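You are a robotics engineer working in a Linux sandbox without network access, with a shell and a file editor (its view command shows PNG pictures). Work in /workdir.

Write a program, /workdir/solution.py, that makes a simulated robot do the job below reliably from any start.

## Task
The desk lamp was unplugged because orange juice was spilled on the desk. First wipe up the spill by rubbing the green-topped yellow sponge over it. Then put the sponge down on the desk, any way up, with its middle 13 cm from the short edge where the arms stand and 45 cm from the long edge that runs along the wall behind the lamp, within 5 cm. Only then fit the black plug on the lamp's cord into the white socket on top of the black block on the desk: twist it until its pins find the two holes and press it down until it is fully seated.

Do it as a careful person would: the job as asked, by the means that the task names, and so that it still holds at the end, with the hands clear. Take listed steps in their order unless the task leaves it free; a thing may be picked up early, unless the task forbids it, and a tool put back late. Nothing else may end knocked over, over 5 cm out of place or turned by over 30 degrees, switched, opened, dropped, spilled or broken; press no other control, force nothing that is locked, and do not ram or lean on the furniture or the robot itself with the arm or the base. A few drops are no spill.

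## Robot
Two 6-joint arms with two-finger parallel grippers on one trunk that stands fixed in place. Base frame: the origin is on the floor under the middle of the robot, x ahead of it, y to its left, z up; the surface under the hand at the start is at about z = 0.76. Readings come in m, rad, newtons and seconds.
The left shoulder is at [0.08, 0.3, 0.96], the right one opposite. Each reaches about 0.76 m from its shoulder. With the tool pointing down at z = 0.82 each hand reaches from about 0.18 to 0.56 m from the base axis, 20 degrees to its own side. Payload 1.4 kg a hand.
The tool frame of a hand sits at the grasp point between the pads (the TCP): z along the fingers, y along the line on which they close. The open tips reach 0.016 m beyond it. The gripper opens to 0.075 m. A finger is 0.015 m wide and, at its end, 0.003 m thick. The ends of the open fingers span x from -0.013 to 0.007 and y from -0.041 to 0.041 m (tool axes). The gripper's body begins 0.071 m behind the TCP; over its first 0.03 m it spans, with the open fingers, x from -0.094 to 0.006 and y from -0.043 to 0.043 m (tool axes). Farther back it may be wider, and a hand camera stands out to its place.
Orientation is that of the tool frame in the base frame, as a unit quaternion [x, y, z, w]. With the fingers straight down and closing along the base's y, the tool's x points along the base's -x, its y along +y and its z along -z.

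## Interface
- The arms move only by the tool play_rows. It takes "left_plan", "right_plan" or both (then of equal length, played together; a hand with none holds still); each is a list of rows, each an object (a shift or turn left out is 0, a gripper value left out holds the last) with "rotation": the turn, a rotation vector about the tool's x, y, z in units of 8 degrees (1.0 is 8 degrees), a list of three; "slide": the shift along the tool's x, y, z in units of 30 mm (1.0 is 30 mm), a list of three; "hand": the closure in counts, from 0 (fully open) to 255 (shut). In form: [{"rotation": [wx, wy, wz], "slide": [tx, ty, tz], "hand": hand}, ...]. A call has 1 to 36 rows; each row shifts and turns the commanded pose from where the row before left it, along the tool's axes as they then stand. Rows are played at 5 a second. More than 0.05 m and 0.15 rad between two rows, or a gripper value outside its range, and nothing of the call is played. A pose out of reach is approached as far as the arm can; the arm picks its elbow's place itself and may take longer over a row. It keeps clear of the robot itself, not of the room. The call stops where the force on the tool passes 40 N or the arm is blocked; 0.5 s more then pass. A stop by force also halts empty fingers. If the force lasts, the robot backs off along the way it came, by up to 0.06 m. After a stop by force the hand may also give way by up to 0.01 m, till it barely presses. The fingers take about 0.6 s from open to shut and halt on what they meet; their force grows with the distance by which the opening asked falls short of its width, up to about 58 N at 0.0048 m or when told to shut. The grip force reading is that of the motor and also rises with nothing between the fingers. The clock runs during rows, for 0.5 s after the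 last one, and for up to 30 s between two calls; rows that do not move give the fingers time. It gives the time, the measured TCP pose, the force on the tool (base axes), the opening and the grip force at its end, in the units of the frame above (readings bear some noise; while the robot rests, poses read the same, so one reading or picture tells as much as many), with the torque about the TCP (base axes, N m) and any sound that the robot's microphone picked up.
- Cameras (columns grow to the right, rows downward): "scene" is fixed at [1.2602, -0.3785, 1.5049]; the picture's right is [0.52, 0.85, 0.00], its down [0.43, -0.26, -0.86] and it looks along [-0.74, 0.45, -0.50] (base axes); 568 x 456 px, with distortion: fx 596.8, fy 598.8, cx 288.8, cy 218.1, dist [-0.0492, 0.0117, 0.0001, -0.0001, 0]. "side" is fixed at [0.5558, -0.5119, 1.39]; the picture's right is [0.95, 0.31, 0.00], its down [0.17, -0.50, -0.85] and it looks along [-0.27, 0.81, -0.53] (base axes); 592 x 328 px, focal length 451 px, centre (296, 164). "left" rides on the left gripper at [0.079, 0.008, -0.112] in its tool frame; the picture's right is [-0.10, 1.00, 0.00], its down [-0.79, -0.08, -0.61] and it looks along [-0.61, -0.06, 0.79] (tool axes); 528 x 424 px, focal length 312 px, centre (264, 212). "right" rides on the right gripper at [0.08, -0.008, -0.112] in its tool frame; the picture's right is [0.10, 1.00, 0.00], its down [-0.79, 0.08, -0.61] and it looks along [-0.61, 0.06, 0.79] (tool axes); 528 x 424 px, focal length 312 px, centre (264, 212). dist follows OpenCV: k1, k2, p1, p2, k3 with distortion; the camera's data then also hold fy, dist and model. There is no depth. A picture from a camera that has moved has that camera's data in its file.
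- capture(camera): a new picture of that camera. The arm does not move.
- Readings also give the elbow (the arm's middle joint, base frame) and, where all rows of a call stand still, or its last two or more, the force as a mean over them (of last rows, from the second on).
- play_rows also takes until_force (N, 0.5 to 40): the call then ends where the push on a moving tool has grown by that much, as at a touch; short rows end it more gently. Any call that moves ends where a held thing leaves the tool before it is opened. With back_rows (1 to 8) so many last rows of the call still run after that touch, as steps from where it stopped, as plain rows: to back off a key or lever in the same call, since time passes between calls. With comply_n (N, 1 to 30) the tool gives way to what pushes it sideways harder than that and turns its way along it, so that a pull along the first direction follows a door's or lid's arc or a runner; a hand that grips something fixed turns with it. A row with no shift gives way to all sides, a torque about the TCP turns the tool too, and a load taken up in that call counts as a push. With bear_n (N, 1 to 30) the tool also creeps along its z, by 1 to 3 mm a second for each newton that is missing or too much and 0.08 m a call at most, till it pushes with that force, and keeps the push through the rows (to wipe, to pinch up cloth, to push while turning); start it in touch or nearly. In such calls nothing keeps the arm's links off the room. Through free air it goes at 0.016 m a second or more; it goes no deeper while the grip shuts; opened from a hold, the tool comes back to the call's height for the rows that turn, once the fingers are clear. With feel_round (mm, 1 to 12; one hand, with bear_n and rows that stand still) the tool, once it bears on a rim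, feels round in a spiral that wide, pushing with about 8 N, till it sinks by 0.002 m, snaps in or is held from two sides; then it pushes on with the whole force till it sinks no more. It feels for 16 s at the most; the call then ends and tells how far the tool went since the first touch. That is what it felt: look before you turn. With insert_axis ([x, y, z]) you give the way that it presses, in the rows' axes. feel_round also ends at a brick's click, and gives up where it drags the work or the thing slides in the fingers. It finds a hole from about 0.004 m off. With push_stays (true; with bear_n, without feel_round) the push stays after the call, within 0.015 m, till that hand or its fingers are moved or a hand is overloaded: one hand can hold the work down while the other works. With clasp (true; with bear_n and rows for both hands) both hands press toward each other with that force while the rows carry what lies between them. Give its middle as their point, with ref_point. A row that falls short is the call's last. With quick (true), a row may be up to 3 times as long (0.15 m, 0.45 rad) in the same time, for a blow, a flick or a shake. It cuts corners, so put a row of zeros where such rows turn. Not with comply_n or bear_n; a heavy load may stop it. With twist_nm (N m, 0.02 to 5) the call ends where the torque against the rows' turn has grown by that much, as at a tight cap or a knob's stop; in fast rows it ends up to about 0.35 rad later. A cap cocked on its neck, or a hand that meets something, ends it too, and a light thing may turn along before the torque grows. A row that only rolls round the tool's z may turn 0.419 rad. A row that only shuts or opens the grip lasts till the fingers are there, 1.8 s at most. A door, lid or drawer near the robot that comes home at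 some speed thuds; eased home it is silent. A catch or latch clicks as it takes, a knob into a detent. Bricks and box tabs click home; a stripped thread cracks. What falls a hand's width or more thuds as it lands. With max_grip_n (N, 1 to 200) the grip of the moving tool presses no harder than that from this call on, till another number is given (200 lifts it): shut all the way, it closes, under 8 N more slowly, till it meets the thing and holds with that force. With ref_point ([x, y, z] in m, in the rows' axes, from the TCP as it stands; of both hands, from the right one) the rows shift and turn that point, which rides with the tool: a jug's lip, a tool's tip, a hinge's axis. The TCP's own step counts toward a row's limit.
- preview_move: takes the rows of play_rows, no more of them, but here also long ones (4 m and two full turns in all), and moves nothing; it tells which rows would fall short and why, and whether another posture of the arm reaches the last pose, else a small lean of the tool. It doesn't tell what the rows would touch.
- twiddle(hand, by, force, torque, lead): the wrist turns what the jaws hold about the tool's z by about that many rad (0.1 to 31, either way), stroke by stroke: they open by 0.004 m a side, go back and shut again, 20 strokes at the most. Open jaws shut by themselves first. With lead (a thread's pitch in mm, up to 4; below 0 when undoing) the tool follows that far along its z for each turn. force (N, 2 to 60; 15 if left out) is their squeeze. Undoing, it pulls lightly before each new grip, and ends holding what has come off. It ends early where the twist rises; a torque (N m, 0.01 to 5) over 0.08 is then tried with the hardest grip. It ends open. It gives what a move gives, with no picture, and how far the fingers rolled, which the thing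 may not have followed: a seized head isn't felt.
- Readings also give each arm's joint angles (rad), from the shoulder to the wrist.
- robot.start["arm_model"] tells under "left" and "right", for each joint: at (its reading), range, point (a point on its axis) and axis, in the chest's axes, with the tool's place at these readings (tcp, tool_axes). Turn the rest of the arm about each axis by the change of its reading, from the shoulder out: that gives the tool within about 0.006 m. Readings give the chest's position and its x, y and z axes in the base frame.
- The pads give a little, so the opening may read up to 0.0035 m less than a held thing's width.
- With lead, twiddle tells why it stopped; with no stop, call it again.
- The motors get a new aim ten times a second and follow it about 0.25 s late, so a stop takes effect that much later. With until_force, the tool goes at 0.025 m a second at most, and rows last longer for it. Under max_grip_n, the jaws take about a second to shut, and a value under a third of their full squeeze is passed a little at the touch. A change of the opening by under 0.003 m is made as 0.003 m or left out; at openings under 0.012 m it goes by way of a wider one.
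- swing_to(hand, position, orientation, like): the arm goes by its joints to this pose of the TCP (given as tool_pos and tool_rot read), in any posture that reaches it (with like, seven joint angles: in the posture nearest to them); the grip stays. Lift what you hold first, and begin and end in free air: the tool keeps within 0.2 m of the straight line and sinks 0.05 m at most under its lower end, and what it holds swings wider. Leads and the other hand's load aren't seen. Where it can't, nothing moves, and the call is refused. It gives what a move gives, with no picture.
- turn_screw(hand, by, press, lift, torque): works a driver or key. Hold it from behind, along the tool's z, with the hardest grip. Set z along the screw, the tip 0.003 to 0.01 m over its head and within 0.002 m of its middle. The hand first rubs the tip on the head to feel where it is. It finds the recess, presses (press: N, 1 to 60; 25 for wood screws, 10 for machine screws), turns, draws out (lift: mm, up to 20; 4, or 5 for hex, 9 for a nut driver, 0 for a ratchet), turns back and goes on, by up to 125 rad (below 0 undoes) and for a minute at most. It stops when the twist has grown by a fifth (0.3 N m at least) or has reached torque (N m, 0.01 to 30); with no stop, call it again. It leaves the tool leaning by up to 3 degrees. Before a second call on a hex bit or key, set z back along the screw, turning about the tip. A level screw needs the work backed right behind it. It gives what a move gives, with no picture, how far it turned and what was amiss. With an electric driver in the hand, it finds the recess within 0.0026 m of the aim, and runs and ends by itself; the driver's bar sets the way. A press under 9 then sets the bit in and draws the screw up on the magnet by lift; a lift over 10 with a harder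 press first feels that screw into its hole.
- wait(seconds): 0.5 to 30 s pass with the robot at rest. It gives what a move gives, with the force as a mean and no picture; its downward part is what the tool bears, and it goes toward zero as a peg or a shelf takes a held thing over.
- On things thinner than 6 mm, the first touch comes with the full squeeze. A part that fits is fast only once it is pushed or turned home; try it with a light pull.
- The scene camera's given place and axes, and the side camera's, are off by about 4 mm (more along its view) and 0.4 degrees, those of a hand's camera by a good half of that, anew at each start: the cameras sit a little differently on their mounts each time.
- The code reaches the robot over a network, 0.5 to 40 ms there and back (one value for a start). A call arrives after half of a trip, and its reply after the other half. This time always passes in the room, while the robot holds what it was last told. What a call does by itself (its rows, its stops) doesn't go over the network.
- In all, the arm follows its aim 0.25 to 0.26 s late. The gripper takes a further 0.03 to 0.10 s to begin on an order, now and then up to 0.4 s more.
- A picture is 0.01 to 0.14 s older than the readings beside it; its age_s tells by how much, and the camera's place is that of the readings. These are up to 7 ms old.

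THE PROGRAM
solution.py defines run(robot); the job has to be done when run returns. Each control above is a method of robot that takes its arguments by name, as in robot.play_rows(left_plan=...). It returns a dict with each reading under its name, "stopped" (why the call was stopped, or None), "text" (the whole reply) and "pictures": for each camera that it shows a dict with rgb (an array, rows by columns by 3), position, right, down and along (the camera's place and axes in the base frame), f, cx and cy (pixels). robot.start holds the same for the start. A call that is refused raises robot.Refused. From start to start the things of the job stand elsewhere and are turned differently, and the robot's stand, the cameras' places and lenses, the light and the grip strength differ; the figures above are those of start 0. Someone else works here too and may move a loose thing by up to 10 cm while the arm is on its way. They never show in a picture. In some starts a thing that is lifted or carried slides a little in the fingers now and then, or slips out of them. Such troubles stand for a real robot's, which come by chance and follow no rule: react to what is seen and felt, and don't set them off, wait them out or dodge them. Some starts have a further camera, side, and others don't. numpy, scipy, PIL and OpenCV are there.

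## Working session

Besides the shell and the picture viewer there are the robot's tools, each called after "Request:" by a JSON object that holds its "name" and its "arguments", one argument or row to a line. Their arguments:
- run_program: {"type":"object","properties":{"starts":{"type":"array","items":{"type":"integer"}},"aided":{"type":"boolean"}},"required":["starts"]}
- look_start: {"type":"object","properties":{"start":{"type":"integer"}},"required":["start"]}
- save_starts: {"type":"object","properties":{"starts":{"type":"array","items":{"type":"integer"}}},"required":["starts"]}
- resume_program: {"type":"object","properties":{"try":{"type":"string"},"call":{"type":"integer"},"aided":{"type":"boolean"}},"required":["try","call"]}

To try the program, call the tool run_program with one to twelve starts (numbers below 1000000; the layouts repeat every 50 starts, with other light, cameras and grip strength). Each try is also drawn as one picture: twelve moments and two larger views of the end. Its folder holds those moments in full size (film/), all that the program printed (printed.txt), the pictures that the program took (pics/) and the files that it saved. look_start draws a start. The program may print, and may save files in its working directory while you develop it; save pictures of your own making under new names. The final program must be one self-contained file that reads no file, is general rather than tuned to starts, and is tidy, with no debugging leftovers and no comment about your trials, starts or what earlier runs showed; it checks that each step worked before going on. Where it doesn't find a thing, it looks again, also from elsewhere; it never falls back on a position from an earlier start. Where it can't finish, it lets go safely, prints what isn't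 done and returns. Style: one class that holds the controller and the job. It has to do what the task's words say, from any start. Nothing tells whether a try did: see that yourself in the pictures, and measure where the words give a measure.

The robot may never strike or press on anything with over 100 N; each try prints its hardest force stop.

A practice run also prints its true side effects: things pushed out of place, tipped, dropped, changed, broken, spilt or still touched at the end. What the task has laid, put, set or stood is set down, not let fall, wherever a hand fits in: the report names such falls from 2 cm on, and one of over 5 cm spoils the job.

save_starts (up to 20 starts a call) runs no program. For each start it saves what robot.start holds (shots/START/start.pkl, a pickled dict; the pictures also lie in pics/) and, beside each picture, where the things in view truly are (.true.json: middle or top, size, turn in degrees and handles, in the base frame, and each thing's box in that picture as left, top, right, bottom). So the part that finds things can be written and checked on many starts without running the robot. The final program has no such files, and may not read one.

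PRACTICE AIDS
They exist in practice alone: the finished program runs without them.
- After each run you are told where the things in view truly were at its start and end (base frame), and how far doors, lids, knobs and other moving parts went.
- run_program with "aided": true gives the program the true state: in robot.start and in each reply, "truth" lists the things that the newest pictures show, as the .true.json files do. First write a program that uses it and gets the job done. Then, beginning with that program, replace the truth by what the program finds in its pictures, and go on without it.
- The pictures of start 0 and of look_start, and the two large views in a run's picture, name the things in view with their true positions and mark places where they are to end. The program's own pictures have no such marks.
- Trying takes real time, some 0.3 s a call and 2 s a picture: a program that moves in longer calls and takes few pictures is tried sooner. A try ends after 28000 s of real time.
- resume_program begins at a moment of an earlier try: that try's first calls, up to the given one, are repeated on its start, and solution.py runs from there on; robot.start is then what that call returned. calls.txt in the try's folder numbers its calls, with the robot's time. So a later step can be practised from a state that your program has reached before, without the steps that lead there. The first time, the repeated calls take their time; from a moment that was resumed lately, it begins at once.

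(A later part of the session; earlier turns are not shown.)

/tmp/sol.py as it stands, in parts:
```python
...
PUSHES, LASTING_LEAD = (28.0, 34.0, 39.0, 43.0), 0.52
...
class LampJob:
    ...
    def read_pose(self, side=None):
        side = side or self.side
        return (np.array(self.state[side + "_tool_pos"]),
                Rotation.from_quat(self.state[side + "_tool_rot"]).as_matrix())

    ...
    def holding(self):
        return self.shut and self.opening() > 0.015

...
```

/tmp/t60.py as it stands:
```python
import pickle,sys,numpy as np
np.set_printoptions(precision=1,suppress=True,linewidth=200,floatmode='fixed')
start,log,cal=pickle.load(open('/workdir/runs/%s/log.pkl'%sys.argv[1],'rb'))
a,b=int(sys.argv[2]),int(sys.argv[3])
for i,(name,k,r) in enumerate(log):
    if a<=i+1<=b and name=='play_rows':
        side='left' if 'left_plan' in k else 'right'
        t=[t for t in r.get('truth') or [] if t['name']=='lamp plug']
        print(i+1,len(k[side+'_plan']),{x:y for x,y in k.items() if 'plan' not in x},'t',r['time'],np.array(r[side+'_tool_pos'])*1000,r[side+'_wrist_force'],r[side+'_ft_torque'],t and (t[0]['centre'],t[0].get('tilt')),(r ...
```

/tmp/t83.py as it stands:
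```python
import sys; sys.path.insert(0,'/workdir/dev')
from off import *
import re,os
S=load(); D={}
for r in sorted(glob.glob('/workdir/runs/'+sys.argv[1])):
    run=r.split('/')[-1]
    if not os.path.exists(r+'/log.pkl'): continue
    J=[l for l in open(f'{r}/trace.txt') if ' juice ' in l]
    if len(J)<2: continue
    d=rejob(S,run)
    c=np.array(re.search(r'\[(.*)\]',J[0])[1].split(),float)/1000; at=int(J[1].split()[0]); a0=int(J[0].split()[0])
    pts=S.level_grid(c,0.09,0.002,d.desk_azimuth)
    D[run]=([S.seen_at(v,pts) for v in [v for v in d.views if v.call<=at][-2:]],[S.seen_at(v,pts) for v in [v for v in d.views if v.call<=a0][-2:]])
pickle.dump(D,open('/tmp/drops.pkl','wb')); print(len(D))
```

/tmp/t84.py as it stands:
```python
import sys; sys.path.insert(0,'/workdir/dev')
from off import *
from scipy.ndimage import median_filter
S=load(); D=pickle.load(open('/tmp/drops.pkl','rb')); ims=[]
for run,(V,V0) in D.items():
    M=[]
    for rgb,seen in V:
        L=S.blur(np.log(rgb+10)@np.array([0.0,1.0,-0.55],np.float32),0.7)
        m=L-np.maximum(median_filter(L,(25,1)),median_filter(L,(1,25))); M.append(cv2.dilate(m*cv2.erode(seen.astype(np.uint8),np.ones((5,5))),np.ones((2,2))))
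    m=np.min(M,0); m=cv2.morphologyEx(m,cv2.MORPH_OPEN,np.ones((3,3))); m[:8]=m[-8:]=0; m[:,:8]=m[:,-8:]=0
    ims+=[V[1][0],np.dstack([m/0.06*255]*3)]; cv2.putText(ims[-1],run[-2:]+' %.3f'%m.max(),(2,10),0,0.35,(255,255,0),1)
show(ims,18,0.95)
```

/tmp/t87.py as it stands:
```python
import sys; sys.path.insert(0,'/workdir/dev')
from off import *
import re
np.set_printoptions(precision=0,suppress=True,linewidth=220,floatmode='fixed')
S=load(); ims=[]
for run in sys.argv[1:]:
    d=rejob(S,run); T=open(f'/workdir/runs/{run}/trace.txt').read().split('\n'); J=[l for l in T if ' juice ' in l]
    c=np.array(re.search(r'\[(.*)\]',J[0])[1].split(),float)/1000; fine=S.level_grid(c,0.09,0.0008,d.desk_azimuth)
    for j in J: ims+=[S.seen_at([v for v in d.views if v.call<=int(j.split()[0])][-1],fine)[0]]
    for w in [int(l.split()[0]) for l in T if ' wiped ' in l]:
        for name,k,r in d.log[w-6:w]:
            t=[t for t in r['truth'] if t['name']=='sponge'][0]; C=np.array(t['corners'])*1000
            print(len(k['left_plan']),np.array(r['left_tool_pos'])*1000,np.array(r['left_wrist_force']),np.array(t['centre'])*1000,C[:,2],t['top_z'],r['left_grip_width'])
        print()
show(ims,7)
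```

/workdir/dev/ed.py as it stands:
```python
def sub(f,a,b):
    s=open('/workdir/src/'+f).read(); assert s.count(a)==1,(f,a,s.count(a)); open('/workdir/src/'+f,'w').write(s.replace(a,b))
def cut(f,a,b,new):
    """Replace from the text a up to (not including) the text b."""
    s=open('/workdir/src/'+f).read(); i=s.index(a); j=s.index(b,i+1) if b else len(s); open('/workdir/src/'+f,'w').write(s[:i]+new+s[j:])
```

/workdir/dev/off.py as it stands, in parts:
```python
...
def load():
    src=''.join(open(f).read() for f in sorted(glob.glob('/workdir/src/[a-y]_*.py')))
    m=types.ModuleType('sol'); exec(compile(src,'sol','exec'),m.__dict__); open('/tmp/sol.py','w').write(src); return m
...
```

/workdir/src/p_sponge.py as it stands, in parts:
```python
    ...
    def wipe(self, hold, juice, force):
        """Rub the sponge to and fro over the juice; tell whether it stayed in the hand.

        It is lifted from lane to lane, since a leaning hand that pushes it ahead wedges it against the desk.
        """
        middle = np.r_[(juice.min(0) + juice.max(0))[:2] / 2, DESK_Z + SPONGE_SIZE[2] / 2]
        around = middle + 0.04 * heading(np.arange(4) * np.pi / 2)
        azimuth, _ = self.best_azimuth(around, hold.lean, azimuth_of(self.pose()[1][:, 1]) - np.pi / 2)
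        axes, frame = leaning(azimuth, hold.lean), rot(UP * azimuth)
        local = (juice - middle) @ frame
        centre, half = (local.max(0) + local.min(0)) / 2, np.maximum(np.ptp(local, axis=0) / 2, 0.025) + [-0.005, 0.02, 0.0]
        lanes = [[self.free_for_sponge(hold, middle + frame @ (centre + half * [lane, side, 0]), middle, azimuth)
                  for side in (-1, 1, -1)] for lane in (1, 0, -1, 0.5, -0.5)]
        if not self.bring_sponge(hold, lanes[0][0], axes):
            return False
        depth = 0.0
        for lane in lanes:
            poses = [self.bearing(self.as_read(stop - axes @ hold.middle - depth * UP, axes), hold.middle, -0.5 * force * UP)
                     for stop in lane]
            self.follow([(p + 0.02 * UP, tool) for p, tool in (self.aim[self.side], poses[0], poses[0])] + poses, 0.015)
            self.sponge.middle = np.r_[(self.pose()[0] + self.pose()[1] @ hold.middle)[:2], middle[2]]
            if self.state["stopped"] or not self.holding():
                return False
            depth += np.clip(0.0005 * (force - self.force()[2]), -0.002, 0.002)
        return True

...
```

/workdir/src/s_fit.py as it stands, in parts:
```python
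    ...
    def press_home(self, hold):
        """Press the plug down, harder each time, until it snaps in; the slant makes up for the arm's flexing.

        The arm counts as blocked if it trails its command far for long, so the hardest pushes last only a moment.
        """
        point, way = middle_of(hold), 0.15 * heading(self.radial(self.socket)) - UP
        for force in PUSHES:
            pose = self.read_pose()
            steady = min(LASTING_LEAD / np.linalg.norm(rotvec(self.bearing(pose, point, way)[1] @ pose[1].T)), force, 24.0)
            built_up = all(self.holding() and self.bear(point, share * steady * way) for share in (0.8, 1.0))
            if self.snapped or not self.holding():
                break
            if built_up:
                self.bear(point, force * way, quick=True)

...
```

Request:
{"name": "run_program", "arguments": {
  "starts": [94,93,87,89,96,62,51,52,54,80,82,90],
  "aided": true
}}

```text
start 94: the program ran to its end; ended at 264 s after 189 calls; force stops 0; side effects: none; picture: runs/048_start94/film.png
truly, at the start (base frame, m): sponge middle [0.336, 0.276, 0.776]; desk middle [1.135, -0.18, 0.38], turned 0.0 degrees; lamp plug middle [0.577, 0.234, 0.789], turned -45.0 degrees; desk socket middle [0.53, 0.38, 0.794], turned 0.0 degrees; coin middle [0.465, -0.14, 0.761], turned 50.0 degrees; coin middle [0.43, -0.185, 0.761], turned 150.0 degrees; coin middle [0.515, -0.125, 0.761], turned 100.0 degrees; magnifying glass middle [0.35, -0.26, 0.769], turned 12.0 degrees; coin middle [0.5, -0.18, 0.761], turned 0.0 degrees; note checker middle [0.63, 0.07, 0.804], turned 0.0 degrees; eraser middle [0.65, 0.235, 0.766], turned 25.0 degrees
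truly, at the end (base frame, m): sponge middle [0.333, 0.003, 0.776]; desk middle [1.135, -0.18, 0.38], turned 0.0 degrees; lamp plug middle [0.53, 0.38, 0.816], turned 0.0 degrees; desk socket middle [0.53, 0.38, 0.794], turned 0.0 degrees; magnifying glass middle [0.35, -0.26, 0.769], turned 12.0 degrees; ruler middle [0.45, -0.355, 0.761], turned 1.0 degrees; coin middle [0.43, -0.185, 0.761], turned 150.0 degrees; coin middle [0.465, -0.14, 0.761], turned 50.0 degrees; coin middle [0.5, -0.18, 0.761], turned 0.0 degrees; coin middle [0.515, -0.125, 0.761], turned 100.0 degrees; lamp cord middle [0.659, 0.35, 0.8]; eraser middle [0.65, 0.235, 0.766], turned 25.0 degrees; note checker middle [0.63, 0.07, 0.804], turned 0.0 degrees; calculator middle [0.65, -0.22, 0.77], turned -8.0 degrees
truly, parts that move: note checker switch turns from -12 (shut) to 12 (open) degrees: -12 at the start, -12 to -12 on the way, -12 at the end; desk lamp switch turns from -12 (shut) to 12 (open) degrees: 12 at the start, 12 to 12 on the way, 12 at the end
The job is done.

start 93: the program ran to its end; ended at 292 s after 214 calls; force stops 0; side effects: none; picture: runs/048_start93/film.png
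truly, at the start (base frame, m): sponge middle [0.534, 0.171, 0.776]; desk middle [1.335, -0.28, 0.38], turned 0.0 degrees; lamp plug middle [0.636, 0.176, 0.778], turned -160.0 degrees; desk socket middle [0.73, 0.28, 0.794], turned 0.0 degrees
truly, at the end (base frame, m): sponge middle [0.532, -0.094, 0.776]; desk middle [1.335, -0.28, 0.38], turned 0.0 degrees; lamp plug middle [0.73, 0.28, 0.816], turned 180.0 degrees; desk socket middle [0.73, 0.28, 0.794], turned 0.0 degrees; magnifying glass middle [0.55, -0.36, 0.769], turned 12.0 degrees; coin middle [0.63, -0.285, 0.761], turned 150.0 degrees; coin middle [0.665, -0.24, 0.761], turned 50.0 degrees
truly, parts that move: note checker switch turns from -12 (shut) to 12 (open) degrees: -12 at the start, -12 to -12 on the way, -12 at the end; desk lamp switch turns from -12 (shut) to 12 (open) degrees: 12 at the start, 12 to 12 on the way, 12 at the end
The job is done.

start 87: the program ran to its end; ended at 197 s after 146 calls; force stops 0; side effects: none; picture: runs/048_start87/film.png
truly, at the start (base frame, m): sponge middle [0.426, 0.221, 0.776]; desk middle [1.235, -0.23, 0.38], turned 0.0 degrees; lamp plug middle [0.548, 0.191, 0.779], turned -145.0 degrees; desk socket middle [0.63, 0.33, 0.794], turned 0.0 degrees; coin middle [0.53, -0.235, 0.761], turned 150.0 degrees; coin middle [0.565, -0.19, 0.761], turned 50.0 degrees; magnifying glass middle [0.45, -0.31, 0.769], turned 12.0 degrees; coin middle [0.615, -0.175, 0.761], turned 100.0 degrees
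truly, at the end (base frame, m): sponge middle [0.434, -0.047, 0.776]; desk middle [1.235, -0.23, 0.38], turned 0.0 degrees; lamp plug middle [0.63, 0.33, 0.817], turned -180.0 degrees; desk socket middle [0.63, 0.33, 0.794], turned 0.0 degrees; magnifying glass middle [0.45, -0.31, 0.769], turned 12.0 degrees; coin middle [0.53, -0.235, 0.761], turned 150.0 degrees; ruler middle [0.55, -0.405, 0.761], turned 1.0 degrees; coin middle [0.565, -0.19, 0.761], turned 50.0 degrees; coin middle [0.6, -0.23, 0.761], turned 0.0 degrees; coin middle [0.615, -0.175, 0.761], turned 100.0 degrees
truly, parts that move: note checker switch turns from -12 (shut) to 12 (open) degrees: -12 at the start, -12 to -12 on the way, -12 at the end; desk lamp switch turns from -12 (shut) to 12 (open) degrees: 12 at the start, 12 to 12 on the way, 12 at the end
The job is done.

start 89: the program ran to its end; ended at 204 s after 150 calls; force stops 0; side effects: none; picture: runs/048_start89/film.png
truly, at the start (base frame, m): sponge middle [0.319, 0.251, 0.776]; desk middle [1.135, -0.18, 0.38], turned 0.0 degrees; lamp plug middle [0.468, 0.261, 0.778], turned 0.0 degrees; desk socket middle [0.53, 0.38, 0.794], turned 0.0 degrees; magnifying glass middle [0.35, -0.26, 0.769], turned 12.0 degrees; ruler middle [0.45, -0.355, 0.761], turned 1.0 degrees; coin middle [0.43, -0.185, 0.761], turned 150.0 degrees; coin middle [0.5, -0.18, 0.761], turned 0.0 degrees; coin middle [0.465, -0.14, 0.761], turned 50.0 degrees; coin middle [0.515, -0.125, 0.761], turned 100.0 degrees; calculator middle [0.65, -0.22, 0.77], turned -8.0 degrees; highlighter middle [0.76, -0.27, 0.769], turned 75.0 degrees; usb stick middle [0.74, -0.12, 0.764], turned 40.0 degrees
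truly, at the end (base frame, m): sponge middle [0.333, 0.003, 0.776]; desk middle [1.135, -0.18, 0.38], turned 0.0 degrees; lamp plug middle [0.53, 0.38, 0.816], turned 0.0 degrees; desk socket middle [0.53, 0.38, 0.794], turned 0.0 degrees; magnifying glass middle [0.35, -0.26, 0.769], turned 12.0 degrees; ruler middle [0.45, -0.355, 0.761], turned 1.0 degrees; coin middle [0.43, -0.185, 0.761], turned 150.0 degrees; coin middle [0.465, -0.14, 0.761], turned 50.0 degrees; coin middle [0.5, -0.18, 0.761], turned 0.0 degrees; coin middle [0.515, -0.125, 0.761], turned 100.0 degrees; lamp cord middle [0.654, 0.354, 0.8]; eraser middle [0.65, 0.235, 0.766], turned 25.0 degrees; calculator middle [0.65, -0.22, 0.77], turned -8.0 degrees; note checker middle [0.63, 0.07, 0.804], turned 0.0 degrees
truly, parts that move: note checker switch turns from -12 (shut) to 12 (open) degrees: -12 at the start, -12 to -12 on the way, -12 at the end; desk lamp switch turns from -12 (shut) to 12 (open) degrees: 12 at the start, 12 to 12 on the way, 12 at the end
The job is done.

start 96: the program ran to its end; ended at 193 s after 136 calls; force stops 0; side effects: none; picture: runs/048_start96/film.png
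truly, at the start (base frame, m): sponge middle [0.317, 0.246, 0.776]; desk middle [1.135, -0.18, 0.38], turned 0.0 degrees; lamp plug middle [0.45, 0.278, 0.778], turned 2.0 degrees; desk socket middle [0.53, 0.38, 0.794], turned 0.0 degrees; coin middle [0.465, -0.14, 0.761], turned 50.0 degrees; coin middle [0.43, -0.185, 0.761], turned 150.0 degrees; magnifying glass middle [0.35, -0.26, 0.769], turned 12.0 degrees; coin middle [0.515, -0.125, 0.761], turned 100.0 degrees; coin middle [0.5, -0.18, 0.761], turned 0.0 degrees; note checker middle [0.63, 0.07, 0.804], turned 0.0 degrees; lamp cord middle [0.618, 0.307, 0.77]
truly, at the end (base frame, m): sponge middle [0.338, 0.003, 0.776]; desk middle [1.135, -0.18, 0.38], turned 0.0 degrees; lamp plug middle [0.53, 0.38, 0.816], turned 180.0 degrees; desk socket middle [0.53, 0.38, 0.794], turned 0.0 degrees; magnifying glass middle [0.35, -0.26, 0.769], turned 12.0 degrees; ruler middle [0.45, -0.355, 0.761], turned 1.0 degrees; coin middle [0.43, -0.185, 0.761], turned 150.0 degrees; coin middle [0.465, -0.14, 0.761], turned 50.0 degrees; coin middle [0.5, -0.18, 0.761], turned 0.0 degrees; coin middle [0.515, -0.125, 0.761], turned 100.0 degrees; lamp cord middle [0.614, 0.39, 0.807]; eraser middle [0.65, 0.235, 0.766], turned 25.0 degrees; calculator middle [0.65, -0.22, 0.77], turned -8.0 degrees; note checker middle [0.63, 0.07, 0.804], turned 0.0 degrees
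truly, parts that move: note checker switch turns from -12 (shut) to 12 (open) degrees: -12 at the start, -12 to -12 on the way, -12 at the end; desk lamp switch turns from -12 (shut) to 12 (open) degrees: 12 at the start, 12 to 12 on the way, 12 at the end
The job is done.

start 62: the program ran to its end; ended at 229 s after 172 calls; force stops 0; side effects: none; picture: runs/048_start62/film.png
truly, at the start (base frame, m): sponge middle [0.419, 0.274, 0.776]; desk middle [1.235, -0.18, 0.38], turned 0.0 degrees; lamp plug middle [0.621, 0.214, 0.777], turned 29.0 degrees; desk socket middle [0.63, 0.38, 0.794], turned 0.0 degrees; magnifying glass middle [0.45, -0.26, 0.769], turned 12.0 degrees; coin middle [0.53, -0.185, 0.761], turned 150.0 degrees; coin middle [0.565, -0.14, 0.761], turned 50.0 degrees; coin middle [0.615, -0.125, 0.761], turned 100.0 degrees; coin middle [0.6, -0.18, 0.761], turned 0.0 degrees
truly, at the end (base frame, m): sponge middle [0.43, 0.003, 0.776]; desk middle [1.235, -0.18, 0.38], turned 0.0 degrees; lamp plug middle [0.63, 0.38, 0.816], turned 0.0 degrees; desk socket middle [0.63, 0.38, 0.794], turned 0.0 degrees; magnifying glass middle [0.45, -0.26, 0.769], turned 12.0 degrees; ruler middle [0.55, -0.355, 0.761], turned 1.0 degrees; coin middle [0.53, -0.185, 0.761], turned 150.0 degrees; coin middle [0.565, -0.14, 0.761], turned 50.0 degrees; coin middle [0.6, -0.18, 0.761], turned 0.0 degrees; coin middle [0.615, -0.125, 0.761], turned 100.0 degrees
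truly, parts that move: note checker switch turns from -12 (shut) to 12 (open) degrees: -12 at the start, -12 to -12 on the way, -12 at the end; desk lamp switch turns from -12 (shut) to 12 (open) degrees: 12 at the start, 12 to 12 on the way, 12 at the end
The job is done.

start 51: the program ran to its end; ended at 257 s after 188 calls; force stops 0; side effects: none; picture: runs/048_start51/film.png
truly, at the start (base frame, m): sponge middle [0.346, 0.269, 0.776]; desk middle [1.135, -0.18, 0.38], turned 0.0 degrees; lamp plug middle [0.557, 0.251, 0.789], turned -30.0 degrees; desk socket middle [0.53, 0.38, 0.794], turned 0.0 degrees; magnifying glass middle [0.35, -0.26, 0.769], turned 12.0 degrees; ruler middle [0.45, -0.355, 0.761], turned 1.0 degrees; coin middle [0.43, -0.185, 0.761], turned 150.0 degrees; coin middle [0.5, -0.18, 0.761], turned 0.0 degrees; coin middle [0.465, -0.14, 0.761], turned 50.0 degrees; coin middle [0.515, -0.125, 0.761], turned 100.0 degrees; calculator middle [0.65, -0.22, 0.77], turned -8.0 degrees; highlighter middle [0.76, -0.27, 0.769], turned 75.0 degrees; usb stick middle [0.74, -0.12, 0.764], turned 40.0 degrees
truly, at the end (base frame, m): sponge middle [0.327, 0.004, 0.776]; desk middle [1.135, -0.18, 0.38], turned 0.0 degrees; lamp plug middle [0.53, 0.38, 0.816], turned 0.0 degrees; desk socket middle [0.53, 0.38, 0.794], turned 0.0 degrees; magnifying glass middle [0.35, -0.26, 0.769], turned 12.0 degrees; ruler middle [0.45, -0.355, 0.761], turned 1.0 degrees; coin middle [0.43, -0.185, 0.761], turned 150.0 degrees; coin middle [0.465, -0.14, 0.761], turned 50.0 degrees; coin middle [0.5, -0.18, 0.761], turned 0.0 degrees; coin middle [0.515, -0.125, 0.761], turned 100.0 degrees; lamp cord middle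 [0.659, 0.35, 0.8]; eraser middle [0.65, 0.235, 0.766], turned 25.0 degrees; calculator middle [0.65, -0.22, 0.77], turned -8.0 degrees; note checker middle [0.63, 0.07, 0.804], turned 0.0 degrees
truly, parts that move: note checker switch turns from -12 (shut) to 12 (open) degrees: -12 at the start, -12 to -12 on the way, -12 at the end; desk lamp switch turns from -12 (shut) to 12 (open) degrees: 12 at the start, 12 to 12 on the way, 12 at the end
The job is done.

start 52: the program ran to its end; ended at 247 s after 186 calls; force stops 0; side effects: none; picture: runs/048_start52/film.png
truly, at the start (base frame, m): sponge middle [0.364, 0.262, 0.776]; desk middle [1.185, -0.18, 0.38], turned 0.0 degrees; lamp plug middle [0.484, 0.3, 0.789], turned -107.0 degrees; desk socket middle [0.58, 0.38, 0.794], turned 0.0 degrees; coin middle [0.48, -0.185, 0.761], turned 150.0 degrees; coin middle [0.515, -0.14, 0.761], turned 50.0 degrees; magnifying glass middle [0.4, -0.26, 0.769], turned 12.0 degrees; coin middle [0.565, -0.125, 0.761], turned 100.0 degrees; coin middle [0.55, -0.18, 0.761], turned 0.0 degrees; lamp cord middle [0.649, 0.336, 0.787]
truly, at the end (base frame, m): sponge middle [0.379, 0.004, 0.776]; desk middle [1.185, -0.18, 0.38], turned 0.0 degrees; lamp plug middle [0.58, 0.38, 0.816], turned 0.0 degrees; desk socket middle [0.58, 0.38, 0.794], turned 0.0 degrees; magnifying glass middle [0.4, -0.26, 0.769], turned 12.0 degrees; ruler middle [0.5, -0.355, 0.761], turned 1.0 degrees; coin middle [0.48, -0.185, 0.761], turned 150.0 degrees; coin middle [0.515, -0.14, 0.761], turned 50.0 degrees; coin middle [0.55, -0.18, 0.761], turned 0.0 degrees; coin middle [0.565, -0.125, 0.761], turned 100.0 degrees; lamp cord middle [0.684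, 0.367, 0.797]
truly, parts that move: note checker switch turns from -12 (shut) to 12 (open) degrees: -12 at the start, -12 to -12 on the way, -12 at the end; desk lamp switch turns from -12 (shut) to 12 (open) degrees: 12 at the start, 12 to 12 on the way, 12 at the end
The job is done.

start 54: the program ran to its end; ended at 191 s after 146 calls; force stops 0; side effects: none; picture: runs/048_start54/film.png
truly, at the start (base frame, m): sponge middle [0.518, 0.158, 0.776]; desk middle [1.335, -0.28, 0.38], turned 0.0 degrees; lamp plug middle [0.687, 0.076, 0.789], turned 134.0 degrees; desk socket middle [0.73, 0.28, 0.794], turned 0.0 degrees
truly, at the end (base frame, m): sponge middle [0.533, -0.099, 0.776]; desk middle [1.335, -0.28, 0.38], turned 0.0 degrees; lamp plug middle [0.73, 0.28, 0.816], turned 180.0 degrees; desk socket middle [0.73, 0.28, 0.794], turned 0.0 degrees; magnifying glass middle [0.55, -0.36, 0.769], turned 12.0 degrees; coin middle [0.63, -0.285, 0.761], turned 150.0 degrees; coin middle [0.665, -0.24, 0.761], turned 50.0 degrees
truly, parts that move: note checker switch turns from -12 (shut) to 12 (open) degrees: -12 at the start, -12 to -12 on the way, -12 at the end; desk lamp switch turns from -12 (shut) to 12 (open) degrees: 12 at the start, 12 to 12 on the way, 12 at the end
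The job is done.

start 80: the program ran to its end; ended at 221 s after 170 calls; force stops 0; side effects: none; picture: runs/048_start80/film.png
truly, at the start (base frame, m): sponge middle [0.539, 0.254, 0.776]; desk middle [1.335, -0.18, 0.38], turned 0.0 degrees; lamp plug middle [0.703, 0.261, 0.789], turned -94.0 degrees; desk socket middle [0.73, 0.38, 0.794], turned 0.0 degrees; magnifying glass middle [0.55, -0.26, 0.769], turned 12.0 degrees
truly, at the end (base frame, m): sponge middle [0.534, 0.003, 0.776]; desk middle [1.335, -0.18, 0.38], turned 0.0 degrees; lamp plug middle [0.73, 0.38, 0.816], turned 0.0 degrees; desk socket middle [0.73, 0.38, 0.794], turned 0.0 degrees; magnifying glass middle [0.55, -0.26, 0.769], turned 12.0 degrees; coin middle [0.63, -0.185, 0.761], turned 150.0 degrees; ruler middle [0.65, -0.355, 0.761], turned 1.0 degrees
truly, parts that move: note checker switch turns from -12 (shut) to 12 (open) degrees: -12 at the start, -12 to -12 on the way, -12 at the end; desk lamp switch turns from -12 (shut) to 12 (open) degrees: 12 at the start, 12 to 12 on the way, 12 at the end
The job is done.

start 82: the program ran to its end; ended at 236 s after 179 calls; force stops 0; side effects: none; picture: runs/048_start82/film.png
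truly, at the start (base frame, m): sponge middle [0.418, 0.274, 0.776]; desk middle [1.235, -0.18, 0.38], turned 0.0 degrees; lamp plug middle [0.601, 0.161, 0.781], turned -125.0 degrees; desk socket middle [0.63, 0.38, 0.794], turned 0.0 degrees; coin middle [0.53, -0.185, 0.761], turned 150.0 degrees; magnifying glass middle [0.45, -0.26, 0.769], turned 12.0 degrees; coin middle [0.565, -0.14, 0.761], turned 50.0 degrees; coin middle [0.615, -0.125, 0.761], turned 100.0 degrees; coin middle [0.6, -0.18, 0.761], turned 0.0 degrees
truly, at the end (base frame, m): sponge middle [0.433, 0.001, 0.776]; desk middle [1.235, -0.18, 0.38], turned 0.0 degrees; lamp plug middle [0.63, 0.38, 0.816], turned 0.0 degrees; desk socket middle [0.63, 0.38, 0.794], turned 0.0 degrees; magnifying glass middle [0.45, -0.26, 0.769], turned 12.0 degrees; ruler middle [0.55, -0.355, 0.761], turned 1.0 degrees; coin middle [0.53, -0.185, 0.761], turned 150.0 degrees; coin middle [0.565, -0.14, 0.761], turned 50.0 degrees; coin middle [0.6, -0.18, 0.761], turned 0.0 degrees; coin middle [0.615, -0.125, 0.761], turned 100.0 degrees
truly, parts that move: note checker switch turns from -12 (shut) to 12 (open) degrees: -12 at the start, -12 to -12 on the way, -12 at the end; desk lamp switch turns from -12 (shut) to 12 (open) degrees: 12 at the start, 12 to 12 on the way, 12 at the end
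The job is done.

start 90: the program ran to its end; ended at 276 s after 205 calls; force stops 0; side effects: none; picture: runs/048_start90/film.png
truly, at the start (base frame, m): sponge middle [0.368, 0.214, 0.776]; desk middle [1.185, -0.23, 0.38], turned 0.0 degrees; lamp plug middle [0.521, 0.091, 0.78], turned -120.0 degrees; desk socket middle [0.58, 0.33, 0.794], turned 0.0 degrees; coin middle [0.48, -0.235, 0.761], turned 150.0 degrees; coin middle [0.515, -0.19, 0.761], turned 50.0 degrees; magnifying glass middle [0.4, -0.31, 0.769], turned 12.0 degrees; coin middle [0.565, -0.175, 0.761], turned 100.0 degrees; coin middle [0.55, -0.23, 0.761], turned 0.0 degrees; lamp cord middle [0.684, 0.222, 0.772]
truly, at the end (base frame, m): sponge middle [0.383, -0.047, 0.776]; desk middle [1.185, -0.23, 0.38], turned 0.0 degrees; lamp plug middle [0.58, 0.33, 0.816], turned 0.0 degrees; desk socket middle [0.58, 0.33, 0.794], turned 0.0 degrees; magnifying glass middle [0.4, -0.31, 0.769], turned 12.0 degrees; coin middle [0.48, -0.235, 0.761], turned 150.0 degrees; ruler middle [0.5, -0.405, 0.761], turned 1.0 degrees; coin middle [0.515, -0.19, 0.761], turned 50.0 degrees; coin middle [0.55, -0.23, 0.761], turned 0.0 degrees; coin middle [0.565, -0.175, 0.761], turned 100.0 degrees; lamp cord middle [0.667, 0.341, 0.803]
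truly, parts that move: note checker switch turns from -12 (shut) to 12 (open) degrees: -12 at the start, -12 to -12 on the way, -12 at the end; desk lamp switch turns from -12 (shut) to 12 (open) degrees: 12 at the start, 12 to 12 on the way, 12 at the end
The job is done.
```

```bash
cd /workdir; python3 dev/rep.py 048; python3 dev/moved.py '048_*'; python3 /tmp/t83.py '048_*'; python3 /tmp/t84.py; cp /tmp/m.png /tmp/m1.png; python3 /tmp/t87.py 048_start94 048_start51 048_start52 | head -50; python3 -c "
import cv2,numpy as np
a,b=cv2.imread('/tmp/m1.png'),cv2.imread('/tmp/m.png'); b=cv2.resize(b,None,fx=0.98,fy=0.98); w=min(a.shape[1],b.shape[1]); cv2.imwrite('/tmp/m.png',np.vstack([a[:,:w],b[:,:w]]))"
```

```text
51 : P(t7 m0.79) J43.0 S W put J1.3 S W put J0.0 P(t6 m0.78) take(50 1.00/c0.0) a1.00 a1.00 s(-0,-0,12) s(-1,-2,-11) p18 snap p23 gap0.8 | calls 189
52 : P(t2 m0.83) J31.0 S W put J0.0 P(t2 m0.85) take(50 0.98/c0.0) ! hand): the held thing left the tool; the comma [] LOST P(t3 m0.86) take(50 1.00/c0.0) a1.00 a1.00 s(1,-0,15) s(-3,-0,-12) p18 snap p23 gap0.4 | calls 189
54 : P(t3 m0.84) J44.0 S W put !reach J0.0 P(t2 m0.83) take(63 0.70/c0.3) a0.95 a0.95 s(-0,1,11) s(-2,-2,-14) p15 p18 !blocked p28 p14 p18 snap p34 p14 p17 gap0.7 | calls 147
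62 : P(t105 m0.79) J41.8 S W put J0.0 P(t105 m0.75) shift0.54 take(ring-70 1.00/c0.0) laid P(t52 m0.87) take(50 1.00/c0.0) a1.00 a1.00 s(0,-1,13) s(1,-0,-11 slip) p18 snap p22 gap0.3 | calls 175
80 : P(t0 m0.86) J26.2 S W put J0.0 P(t1 m0.85) take(63 1.00/c0.0) a0.95 a0.95 s(1,1,13) s(0,-1,-15) p15 p18 !blocked p28 p14 p18 snap p34 p13 p17 gap0.8 | calls 171
82 : P(t55 m0.70) J43.0 S W put J0.0 P(t52 m0.69) take(82 1.00/c0.0) a0.93 a0.93 s(-1,1,12) s(2,-2,-12) gap8.6 take(35 0.96/c0.0) p19 p24 p28 p19 p24 snap p34 p19 p24 gap0.5 | calls 182
87 : P(t84 m0.88) J31.4 S W put J0.0 P(t84 m0.85) take(45 0.52/c0.0) a0.94 a0.94 s(0,-1,13) s(2,2,-13 slip) p19 p24 p28 snap p19 p24 gap1.5 | calls 147
89 : P(t89 m0.85) J24.0 S W put J0.0 P(t89 m0.83) take(50 0.79/c0.0) a-3.25 laid RGT a0.98 a0.98 s(0,0,12) s(1,-0,-9 slip) p19 snap p24 gap0.6 | calls 153
90 : P(t75 m0.81) J42.0 S W put J0.0 P(t74 m0.70) shift0.76 take(100 1.00/c0.0) laid P(t90 m0.80) shift0.74 take(ring70 0.86/c0.0) laid P(t89 m0.89) take(65 0.99/c0.0) a0.93 a0.93 s(1,1,14) s(-2,-0,-14) p19 snap p24 gap0.4 | calls 210
93 : P(t89 m0.82) J43.4 S W put J0.0 P(t88 m0.86) shift-0.57 take(ring110 0.67/c0.0) laid P(t90 m0.83) shift0.13 take(85 0.69/c0.2) laid P(t52 m0.87) take(55 1.00/c0.0) a0.98 a0.98 s(0,-0,11) s(-5,2,-12) p16 p20 snap p28 p15 p19 gap0.2 | calls 219
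94 : P(t3 m0.79) J42.3 S W put J1.6 S W put J0.0 P(t2 m0.80) take(50 1.00/c0.0) a0.99 a0.99 s(-0,0,13) s(-2,-1,-12) p18 p23 p28 snap p19 p24 !reach gap-0.1 | calls 190
96 : P(t91 m0.92) J27.6 S W put J0.0 P(t91 m0.93) take(65 0.93/c0.1) a0.90 a0.90 s(1,-1,12) s(-1,-0,-15) p19 snap p24 gap0.5 | calls 137
12
4 [325. 102. 787.] [-2.  2. 14.] [332. 110. 776.] [765. 763. 776. 763.] 0.793 0.0382
24 [346. 114. 785.] [2. 5. 9.] [355. 124. 776.] [766. 776. 785. 766.] 0.794 0.0313
24 [320. 148. 784.] [4. 4. 8.] [327. 156. 776.] [765. 776. 786. 765.] 0.793 0.0299
21 [320. 175. 786.] [4. 4. 5.] [326. 182. 776.] [766. 777. 785. 765.] 0.794 0.0299
27 [314. 136. 783.] [-0.  8. 20.] [319. 145. 776.] [766. 763. 769. 788.] 0.794 0.0288
22 [310. 162. 784.] [2. 3. 6.] [315. 169. 776.] [765. 763. 768. 777.] 0.793 0.0292

4 [400. 116. 788.] [-0.  1.  8.] [398. 123. 776.] [763. 764. 765. 763.] 0.793 0.04
18 [409. 138. 785.] [-1.  6.  8.] [410. 152. 776.] [766. 788. 787. 765.] 0.794 0.0396
19 [388. 148. 785.] [-1.  5.  8.] [390. 162. 776.] [766. 788. 786. 767.] 0.794 0.0364
21 [371. 154. 784.] [-1.  6.  8.] [372. 167. 776.] [766. 788. 786. 766.] 0.794 0.0346
19 [382. 155. 783.] [-5.  9. 14.] [381. 167. 776.] [768. 789. 768. 763.] 0.795 0.0331
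21 [379. 151. 784.] [-0.  7.  7.] [380. 164. 776.] [766. 788. 786. 766.] 0.794 0.0335

4 [332. 106. 783.] [-1.  3. 13.] [336. 111. 776.] [765. 764. 788. 764.] 0.793 0.0388
22 [349. 122. 781.] [ 5.  6. 12.] [355. 129. 776.] [768. 788. 787. 764.] 0.795 0.0296
24 [326. 150. 782.] [ 4.  6. 12.] [333. 157. 776.] [769. 788. 785. 766.] 0.796 0.0295
22 [316. 174. 782.] [4. 4. 5.] [322. 179. 776.] [767. 777. 786. 765.] 0.794 0.0298
24 [317. 138. 780.] [ 0.  6. 20.] [321. 143. 776.] [767. 763. 768. 787.] 0.794 0.0289
24 [314. 167. 781.] [3. 6. 9.] [319. 173. 776.] [767. 776. 785. 764.] 0.795 0.0291

4 [398. 122. 783.] [-2.  0.  8.] [398. 124. 776.] [763. 764. 764. 777.] 0.792 0.0405
18 [409. 153. 781.] [-2.  7. 10.] [413. 162. 776.] [766. 788. 787. 766.] 0.794 0.0352
19 [388. 161. 781.] [0. 9. 8.] [392. 170. 776.] [767. 788. 787. 766.] 0.795 0.0334
19 [370. 168. 781.] [-2. 10. 12.] [374. 176. 776.] [767. 788. 788. 765.] 0.795 0.0319
19 [386. 162. 781.] [-3.  8. 13.] [388. 170. 776.] [768. 788. 787. 764.] 0.796 0.0319
19 [376. 156. 781.] [1. 4. 7.] [380. 163. 776.] [766. 788. 787. 766.] 0.794 0.0325

4 [409. 113. 781.] [-4.  3. 11.] [415. 117. 776.] [764. 763. 777. 763.] 0.793 0.0395
20 [425. 134. 779.] [-1.  7.  8.] [433. 142. 776.] [766. 787. 787. 766.] 0.794 0.037
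22 [394. 146. 779.] [-2.  7.  9.] [401. 154. 776.] [766. 787. 787. 766.] 0.794 0.0345
22 [364. 165. 780.] [ 1.  9. 11.] [372. 174. 776.] [768. 786. 786. 768.] 0.795 0.032
23 [399. 148. 780.] [-4.  7.  8.] [406. 156. 776.] [768. 787. 786. 767.] 0.795 0.0318
22 [376. 150. 779.] [-2.  7.  8.] [384. 157. 776.] [766. 787. 787. 766.] 0.794 0.0318
```

View /tmp/m.png

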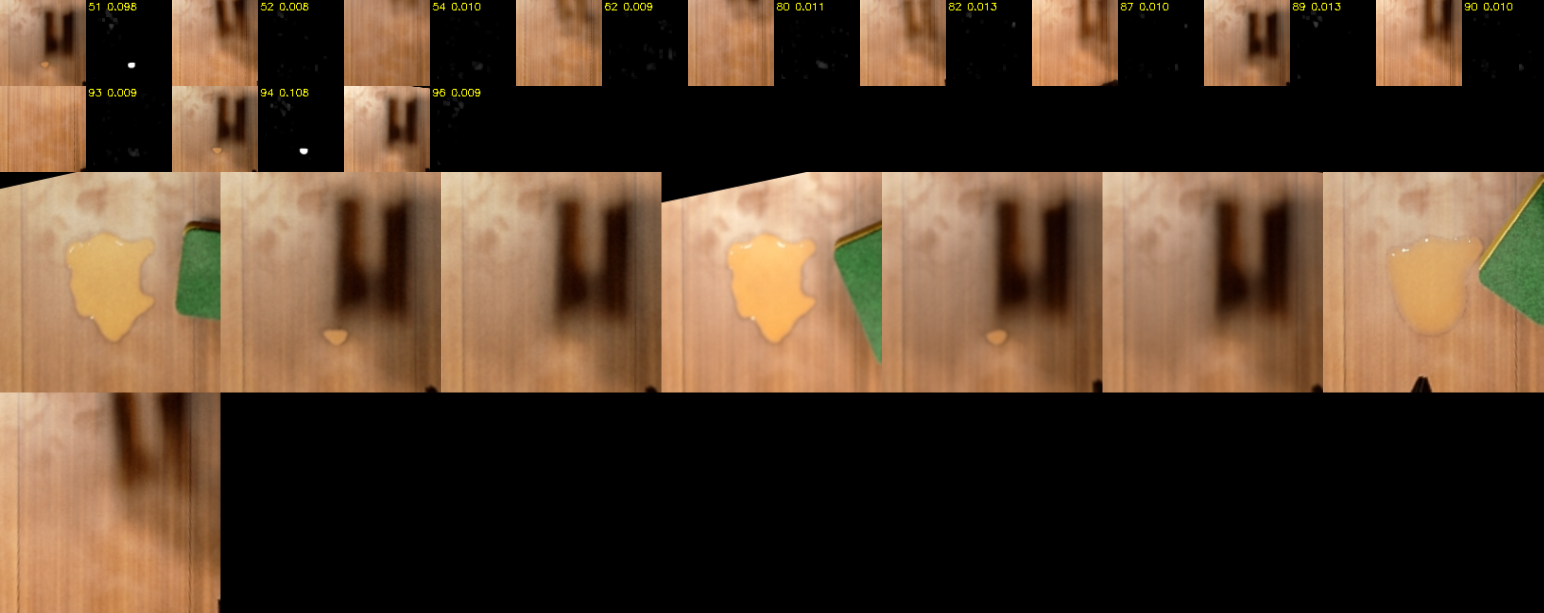

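```bash
cd /workdir && python3 - <<'E'
import sys; sys.path.insert(0,'dev')
from ed import *
sub('p_sponge.py','for side in (-1, 1, -1)]','for side in (-0.9, 1.25, 1.25, -1)]')
E
python3 dev/rep.py 048 87 | tail -12; python3 /tmp/t60.py 048_start87 124 141 | cut -c1-190; python3 - <<'E'
import pickle
for r in ('048_start87','048_start94'):
    start,log,cal=pickle.load(open('/workdir/runs/%s/log.pkl'%r,'rb'))
    print([t for t in log[-1][2]['truth'] if t['name'] in('lamp plug',)])
    for n,k,x in log:
        if 'snap' in x['text'] and n!='note': print(x['text'][:300]); break
E
```

```text
113 attitude 0.94 tilt 0
113 attitude 0.94 tilt 0
119 sight off [0.0 -1.3 12.6] slip 0 track [0.1 1.4 1.0] p [618.7 326.5 873.6] az 48 lean 41 F [0.6, -0.2, 1.3] w 0.0235 ([0.631, 0.328, 0.845], 180.0, 2)
128 sight off [1.8 2.5 -12.6] slip 1 track [-0.9 0.3 0.3] p [617.0 326.8 848.7] az 48 lean 40 F [-7.0, 1.1, 0.4] w 0.0235 ([0.631, 0.33, 0.821], 180.0, 2)
129 press 19 [-3.1, 0.8, 16.4]
130 press 24 [-3.9, 0.2, 22.5]
131 press 28 [-0.6, 0.4, 30.1]
132 ! ['heard: snap']
132 press 19 [-7.7, 0.4, 18.6]
133 press 24 [-6.0, 1.5, 22.1]
147 gap 1.5 match 0.88 p [536.5 335.9 875.5] az -6 lean 60 F [-0.2, -0.7, 2.2] w 0.0745 ([0.63, 0.33, 0.817], -180.0, 1)

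124 3 {} t 163.7 [626.1 326.3 865.3] [5.9, -2.1, 2.2] [0.0, 0.07, 0.06] ([0.631, 0.331, 0.834], 2) 
125 20 {} t 168.2 [624.7 322.8 855.9] [-7.8, 1.2, 3.0] [0.09, -0.11, -0.02] ([0.631, 0.33, 0.826], 2) 
126 13 {} t 171.4 [622.8 322.3 848.5] [2.4, -0.1, 9.2] [0.09, -0.07, 0.04] ([0.631, 0.33, 0.821], 2) 
127 4 {'quick': False} t 172.7 [624.7 323.5 852.0] [-7.0, 1.1, 0.4] [0.08, -0.08, -0.01] ([0.631, 0.33, 0.821], 2) 
129 4 {'quick': False} t 174.3 [623.2 322.1 845.6] [-3.1, 0.8, 16.4] [0.11, 0.04, 0.01] ([0.631, 0.33, 0.82], 2) 
130 3 {'quick': False} t 175.4 [621.6 323.0 840.5] [-3.9, 0.2, 22.5] [0.19, -0.14, 0.07] ([0.631, 0.33, 0.818], 2) 
131 2 {'quick': True} t 176.3 [620.4 321.0 836.0] [-0.6, 0.4, 30.1] [0.0, -0.17, -0.02] ([0.631, 0.33, 0.817], 2) 
132 3 {'quick': False} t 177.5 [623.4 321.9 841.1] [-7.7, 0.4, 18.6] [0.0, -0.22, -0.12] ([0.63, 0.33, 0.817], 2) 
133 2 {'quick': False} t 178.4 [622.3 322.3 839.3] [-6.0, 1.5, 22.1] [0.05, -0.18, -0.03] ([0.63, 0.33, 0.817], 2) 
134 5 {'quick': False} t 179.9 [624.9 323.6 847.7] [-3.6, 0.6, 2.5] [-0.14, -0.2, 0.01] ([0.63, 0.33, 0.817], 2) 
135 3 {} t 181.4 [624.9 323.0 847.9] [-2.1, -0.8, 1.7] [-0.01, -0.08, 0.02] ([0.63, 0.33, 0.817], 1) 
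136 3 {} t 182.6 [608.5 300.6 853.4] [11.9, -2.0, -0.3] [-0.03, 0.13, -0.08] ([0.63, 0.33, 0.817], 1) 
137 2 {} t 183.5 [606.1 300.8 891.6] [-2.0, 0.8, -3.4] [-0.04, -0.04, -0.03] ([0.63, 0.33, 0.817], 1) 
138 1 {} t 184.7 [607.0 301.2 904.2] [-2.9, 1.0, -0.6] [0.0, -0.06, -0.04] ([0.63, 0.33, 0.817], 1) 
139 5 {} t 186.2 [556.5 283.7 902.6] [9.0, -2.4, -1.3] [0.01, 0.07, 0.15] ([0.63, 0.33, 0.817], 1) 
140 2 {} t 187.1 [557.3 283.6 882.7] [-0.1, -0.6, 2.2] [0.0, 0.08, 0.07] ([0.63, 0.33, 0.817], 1) 
141 1 {} t 187.9 [557.4 282.9 882.9] [-0.8, 0.3, 0.9] [-0.02, 0.0, 0.05] ([0.63, 0.33, 0.817], 1) 
[{'name': 'lamp plug', 'centre': [0.63, 0.33, 0.817], 'size': [0.036, 0.036, 0.059], 'yaw': -180.0, 'tilt': 1, 'foot_top_z': [0.787, 0.847]}]
time: 177.5
left_tool_pos: [0.6234, 0.3219, 0.8411]
left_tool_rot: [-0.355, 0.873, 0.147, 0.302]
left_wrist_force: [-7.7, 0.4, 18.6]
left_ft_torque: [0.0, -0.22, -0.12]
left_grip_width: 0.0235
left_grip_force: 57.2
left_joint angles: [0.063, 0.97, 0.0, 1.023, 0.681, 2.091, 0.71]
left_elbow: [0.2971,
[{'name': 'lamp plug', 'centre': [0.53, 0.38, 0.816], 'size': [0.036, 0.036, 0.059], 'yaw': 0.0, 'tilt': 0, 'foot_top_z': [0.786, 0.845]}]
time: 243.3
left_tool_pos: [0.5198, 0.3811, 0.8458]
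left_tool_rot: [-0.111, 0.895, 0.052, 0.43]
left_wrist_force: [-1.3, -0.8, 16.5]
left_ft_torque: [0.13, -0.06, 0.04]
left_grip_width: 0.0241
left_grip_force: 52.4
left_joint angles: [-0.155, 0.401, 0.0, 2.162, -0.316, 1.639, 0.058]
left_elbow: [0.1
```

```bash
cd /workdir && cat > /tmp/t90.py <<'E'
import pickle,glob,sys,numpy as np
for f in sorted(glob.glob('/workdir/runs/%s/log.pkl'%sys.argv[1])):
    start,log,cal=pickle.load(open(f,'rb')); out=[]
    for n,k,r in log:
        if n=='play_rows' and 'quick' in k:
            t=[t for t in r.get('truth') or [] if t['name']=='lamp plug']; side='left' if 'left_plan' in k else 'right'
            if t and 0.81<t[0]['centre'][2]<0.824: 
                t=t[0]; g=(t['centre'][2]+sum(t['foot_top_z']))/3-0.8155
                out.append('%s%.0fN:%.1f%s'%('q' if k['quick'] else '',r[side+'_wrist_force'][2],g*1000,'*' if 'snap' in r['text'] else ''))
    print(f.split('/')[-2][-7:],' '.join(out[-7:]))
E
python3 /tmp/t90.py '04[78]_*'
```

```text
_start0 4N:5.5 18N:4.5 22N:0.2* 2N:0.2
start13 3N:6.8 16N:4.5 20N:0.2* 3N:0.2
start15 12N:6.2 18N:4.5 q23N:0.5* 20N:0.2 22N:0.2 5N:0.2
start21 2N:4.8 18N:4.2 21N:0.2* 2N:0.2
start22 2N:5.2 15N:5.2 18N:4.5 q6N:0.2* 14N:0.2 18N:0.2 2N:0.2
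start29 2N:6.5 16N:5.5 19N:3.5 q23N:1.2* 19N:0.5 21N:0.5 2N:0.5
start31 1N:6.2 13N:5.5 16N:4.5 q5N:0.5* 13N:0.2 15N:0.2 3N:0.2
start44 14N:5.5 19N:3.8 q21N:0.5* 20N:0.5 21N:0.5 5N:0.5
_start7 4N:5.5 13N:5.5 15N:4.5 q2N:0.5* 8N:0.5 11N:0.5 -0N:0.5
_start8 2N:5.5 12N:5.2 15N:4.5 q7N:1.5 10N:1.5 12N:1.5* 0N:1.5
start51 14N:5.5 18N:0.5* 3N:0.5
start52 4N:6.5 16N:5.2 19N:0.5* 2N:0.5
start54 q8N:3.8 14N:3.8 16N:2.5 q6N:0.5* 12N:0.5 14N:0.5 1N:0.5
start62 2N:7.5 14N:5.5 18N:0.5* 3N:0.5
start80 q8N:2.5 13N:2.5 16N:2.5 q8N:0.8* 11N:0.8 13N:0.5 3N:0.5
start82 q25N:4.5 21N:2.5 22N:2.5 q30N:0.2* 20N:0.2 23N:0.2 1N:0.2
start87 0N:5.5 16N:4.8 22N:2.8 q30N:1.5 19N:1.2* 22N:1.2 2N:1.2
start89 14N:5.8 18N:0.8* -2N:0.5
start90 4N:4.5 19N:4.5 22N:0.2* 3N:0.2
start93 1N:6.5 15N:5.5 19N:4.5 q7N:0.2* 17N:0.2 20N:0.2 5N:0.2
start94 2N:6.5 13N:5.5 18N:4.5 q21N:4.2 16N:0.2* 20N:0.2 3N:0.2
start96 3N:4.8 17N:4.2 21N:0.5* 2N:0.2
```

```bash
cd /workdir && python3 - <<'E'
import sys; sys.path.insert(0,'dev')
from ed import *
sub('s_fit.py','''            pose = self.read_pose()
            steady''','''            pose, home = self.read_pose(), self.snapped
            steady''')
sub('s_fit.py','if self.snapped or not self.holding():','if home or self.snapped and force == PUSHES[0] or not self.holding():')
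E
python3 /tmp/t60.py 047_start8 300 311 | cut -c1-420; python3 /tmp/t60.py 046_start7 120 260 | grep -o "the force on the tool.*" | cut -c1-100; cat /tmp/t70.py
```

```text
300 2 {'quick': False} t 369.2 [773.0 331.3 845.0] [2.8, 0.6, 12.8] [-0.05, 0.07, -0.08] ([0.778, 0.329, 0.826], 4) 
301 3 {'quick': False} t 370.4 [772.7 332.0 842.8] [-3.0, 0.3, 14.8] [-0.05, -0.06, -0.08] ([0.779, 0.329, 0.825], 4) 
302 2 {'quick': True} t 371.8 [776.9 330.1 851.3] [-13.3, -1.3, 6.6] [0.0, 0.28, 0.11] ([0.78, 0.329, 0.825], 2) stopped in row 2 (left hand): the arm was blocked; the commanded pose is now the measured one
303 8 {'quick': False} t 373.9 [773.3 332.4 841.7] [10.1, 1.1, 8.5] [-0.08, -0.12, -0.12] ([0.779, 0.329, 0.822], 2) 
304 3 {'quick': False} t 375.1 [771.1 333.1 837.2] [14.5, -0.5, 11.3] [-0.14, 0.08, -0.06] ([0.779, 0.329, 0.822], 3) 
305 3 {'quick': True} t 376.5 [770.6 332.9 845.0] [-12.9, -0.9, -0.1] [-0.11, -0.13, 0.07] ([0.779, 0.33, 0.822], 2) stopped in row 3 (left hand): the force on the tool passed its limit at 48 N (the readings are from after the stop); the commanded pose is now the measured one
306 8 {'quick': False} t 378.7 [770.9 333.8 841.3] [14.1, 0.7, 5.9] [-0.04, -0.04, 0.05] ([0.779, 0.33, 0.821], 2) 
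307 5 {'quick': False} t 380.2 [769.8 334.3 838.3] [12.1, 0.5, 9.0] [-0.05, -0.11, 0.03] ([0.779, 0.33, 0.821], 2) 
308 4 {'quick': True} t 381.4 [716.9 332.2 802.2] [-0.6, -0.3, 11.9] [0.01, -0.34, -0.01] ([0.779, 0.33, 0.821], 2) stopped in row 4 (left hand): the force on the tool passed its limit at 69 N (the readings are from after the stop); the commanded pose is now the measured one
309 2 {'quick': False} t 382.1 [723.8 330.1 811.3] [0.8, -0.2, 2.3] [-0.02, -0.14, -0.02] ([0.779, 0.33, 0.821], 2) stopped in row 1 (left hand): the force on the tool passed its limit at 40 N (the readings are from after the stop); the commanded pose is now the measured one
310 3 {} t 383.6 [722.1 349.1 811.5] [-1.8, 2.3, 1.9] [-0.06, 0.05, -0.08] ([0.779, 0.33, 0.821], 2) 
311 4 {} t 384.9 [691.8 347.3 812.3] [6.8, 0.2, -2.8] [-0.05, 0.05, 0.0] ([0.779, 0.33, 0.821], 2) 
the force on the tool passed its limit at 63 N (the readings are from after the stop); the commanded
the force on the tool passed its limit at 61 N (the readings are from after the stop); the commanded
the force on the tool passed its limit at 50 N (the readings are from after the stop); the commanded
the force on the tool passed its limit at 61 N (the readings are from after the stop); the commanded
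the force on the tool passed its limit at 57 N (the readings are from after the stop); the commanded
the force on the tool passed its limit at 60 N (the readings are from after the stop); the commanded
the force on the tool passed its limit at 66 N (the readings are from after the stop); the commanded
import pickle,sys,numpy as np
start,log,cal=pickle.load(open('/workdir/runs/%s/log.pkl'%sys.argv[1],'rb'))
a,b=int(sys.argv[2]),int(sys.argv[3])
np.set_printoptions(precision=2,suppress=True,linewidth=200)
for i,(name,k,r) in enumerate(log):
    if a<=i+1<=b and name=='play_rows':
        side='left' if 'left_plan' in k else 'right'
        print(i+1,{x:y for x,y in k.items() if 'plan' not in x},'t',r['time'],'q',r[side+'_joint angles'],r[side+'_wrist_force'],(r['stopped'] or '')[:60])
        rows=k[side+'_plan']
        if len(rows)<5:
            for row in rows: print('     ',np.array(row['slide'])*30,np.array(row['rotation'])*8,row.get('hand'))
        else: print('     n',len(rows),np.sum([row['slide'] for row in rows],0)*30,np.sum([row['rotation'] for row in rows],0)*8)
```

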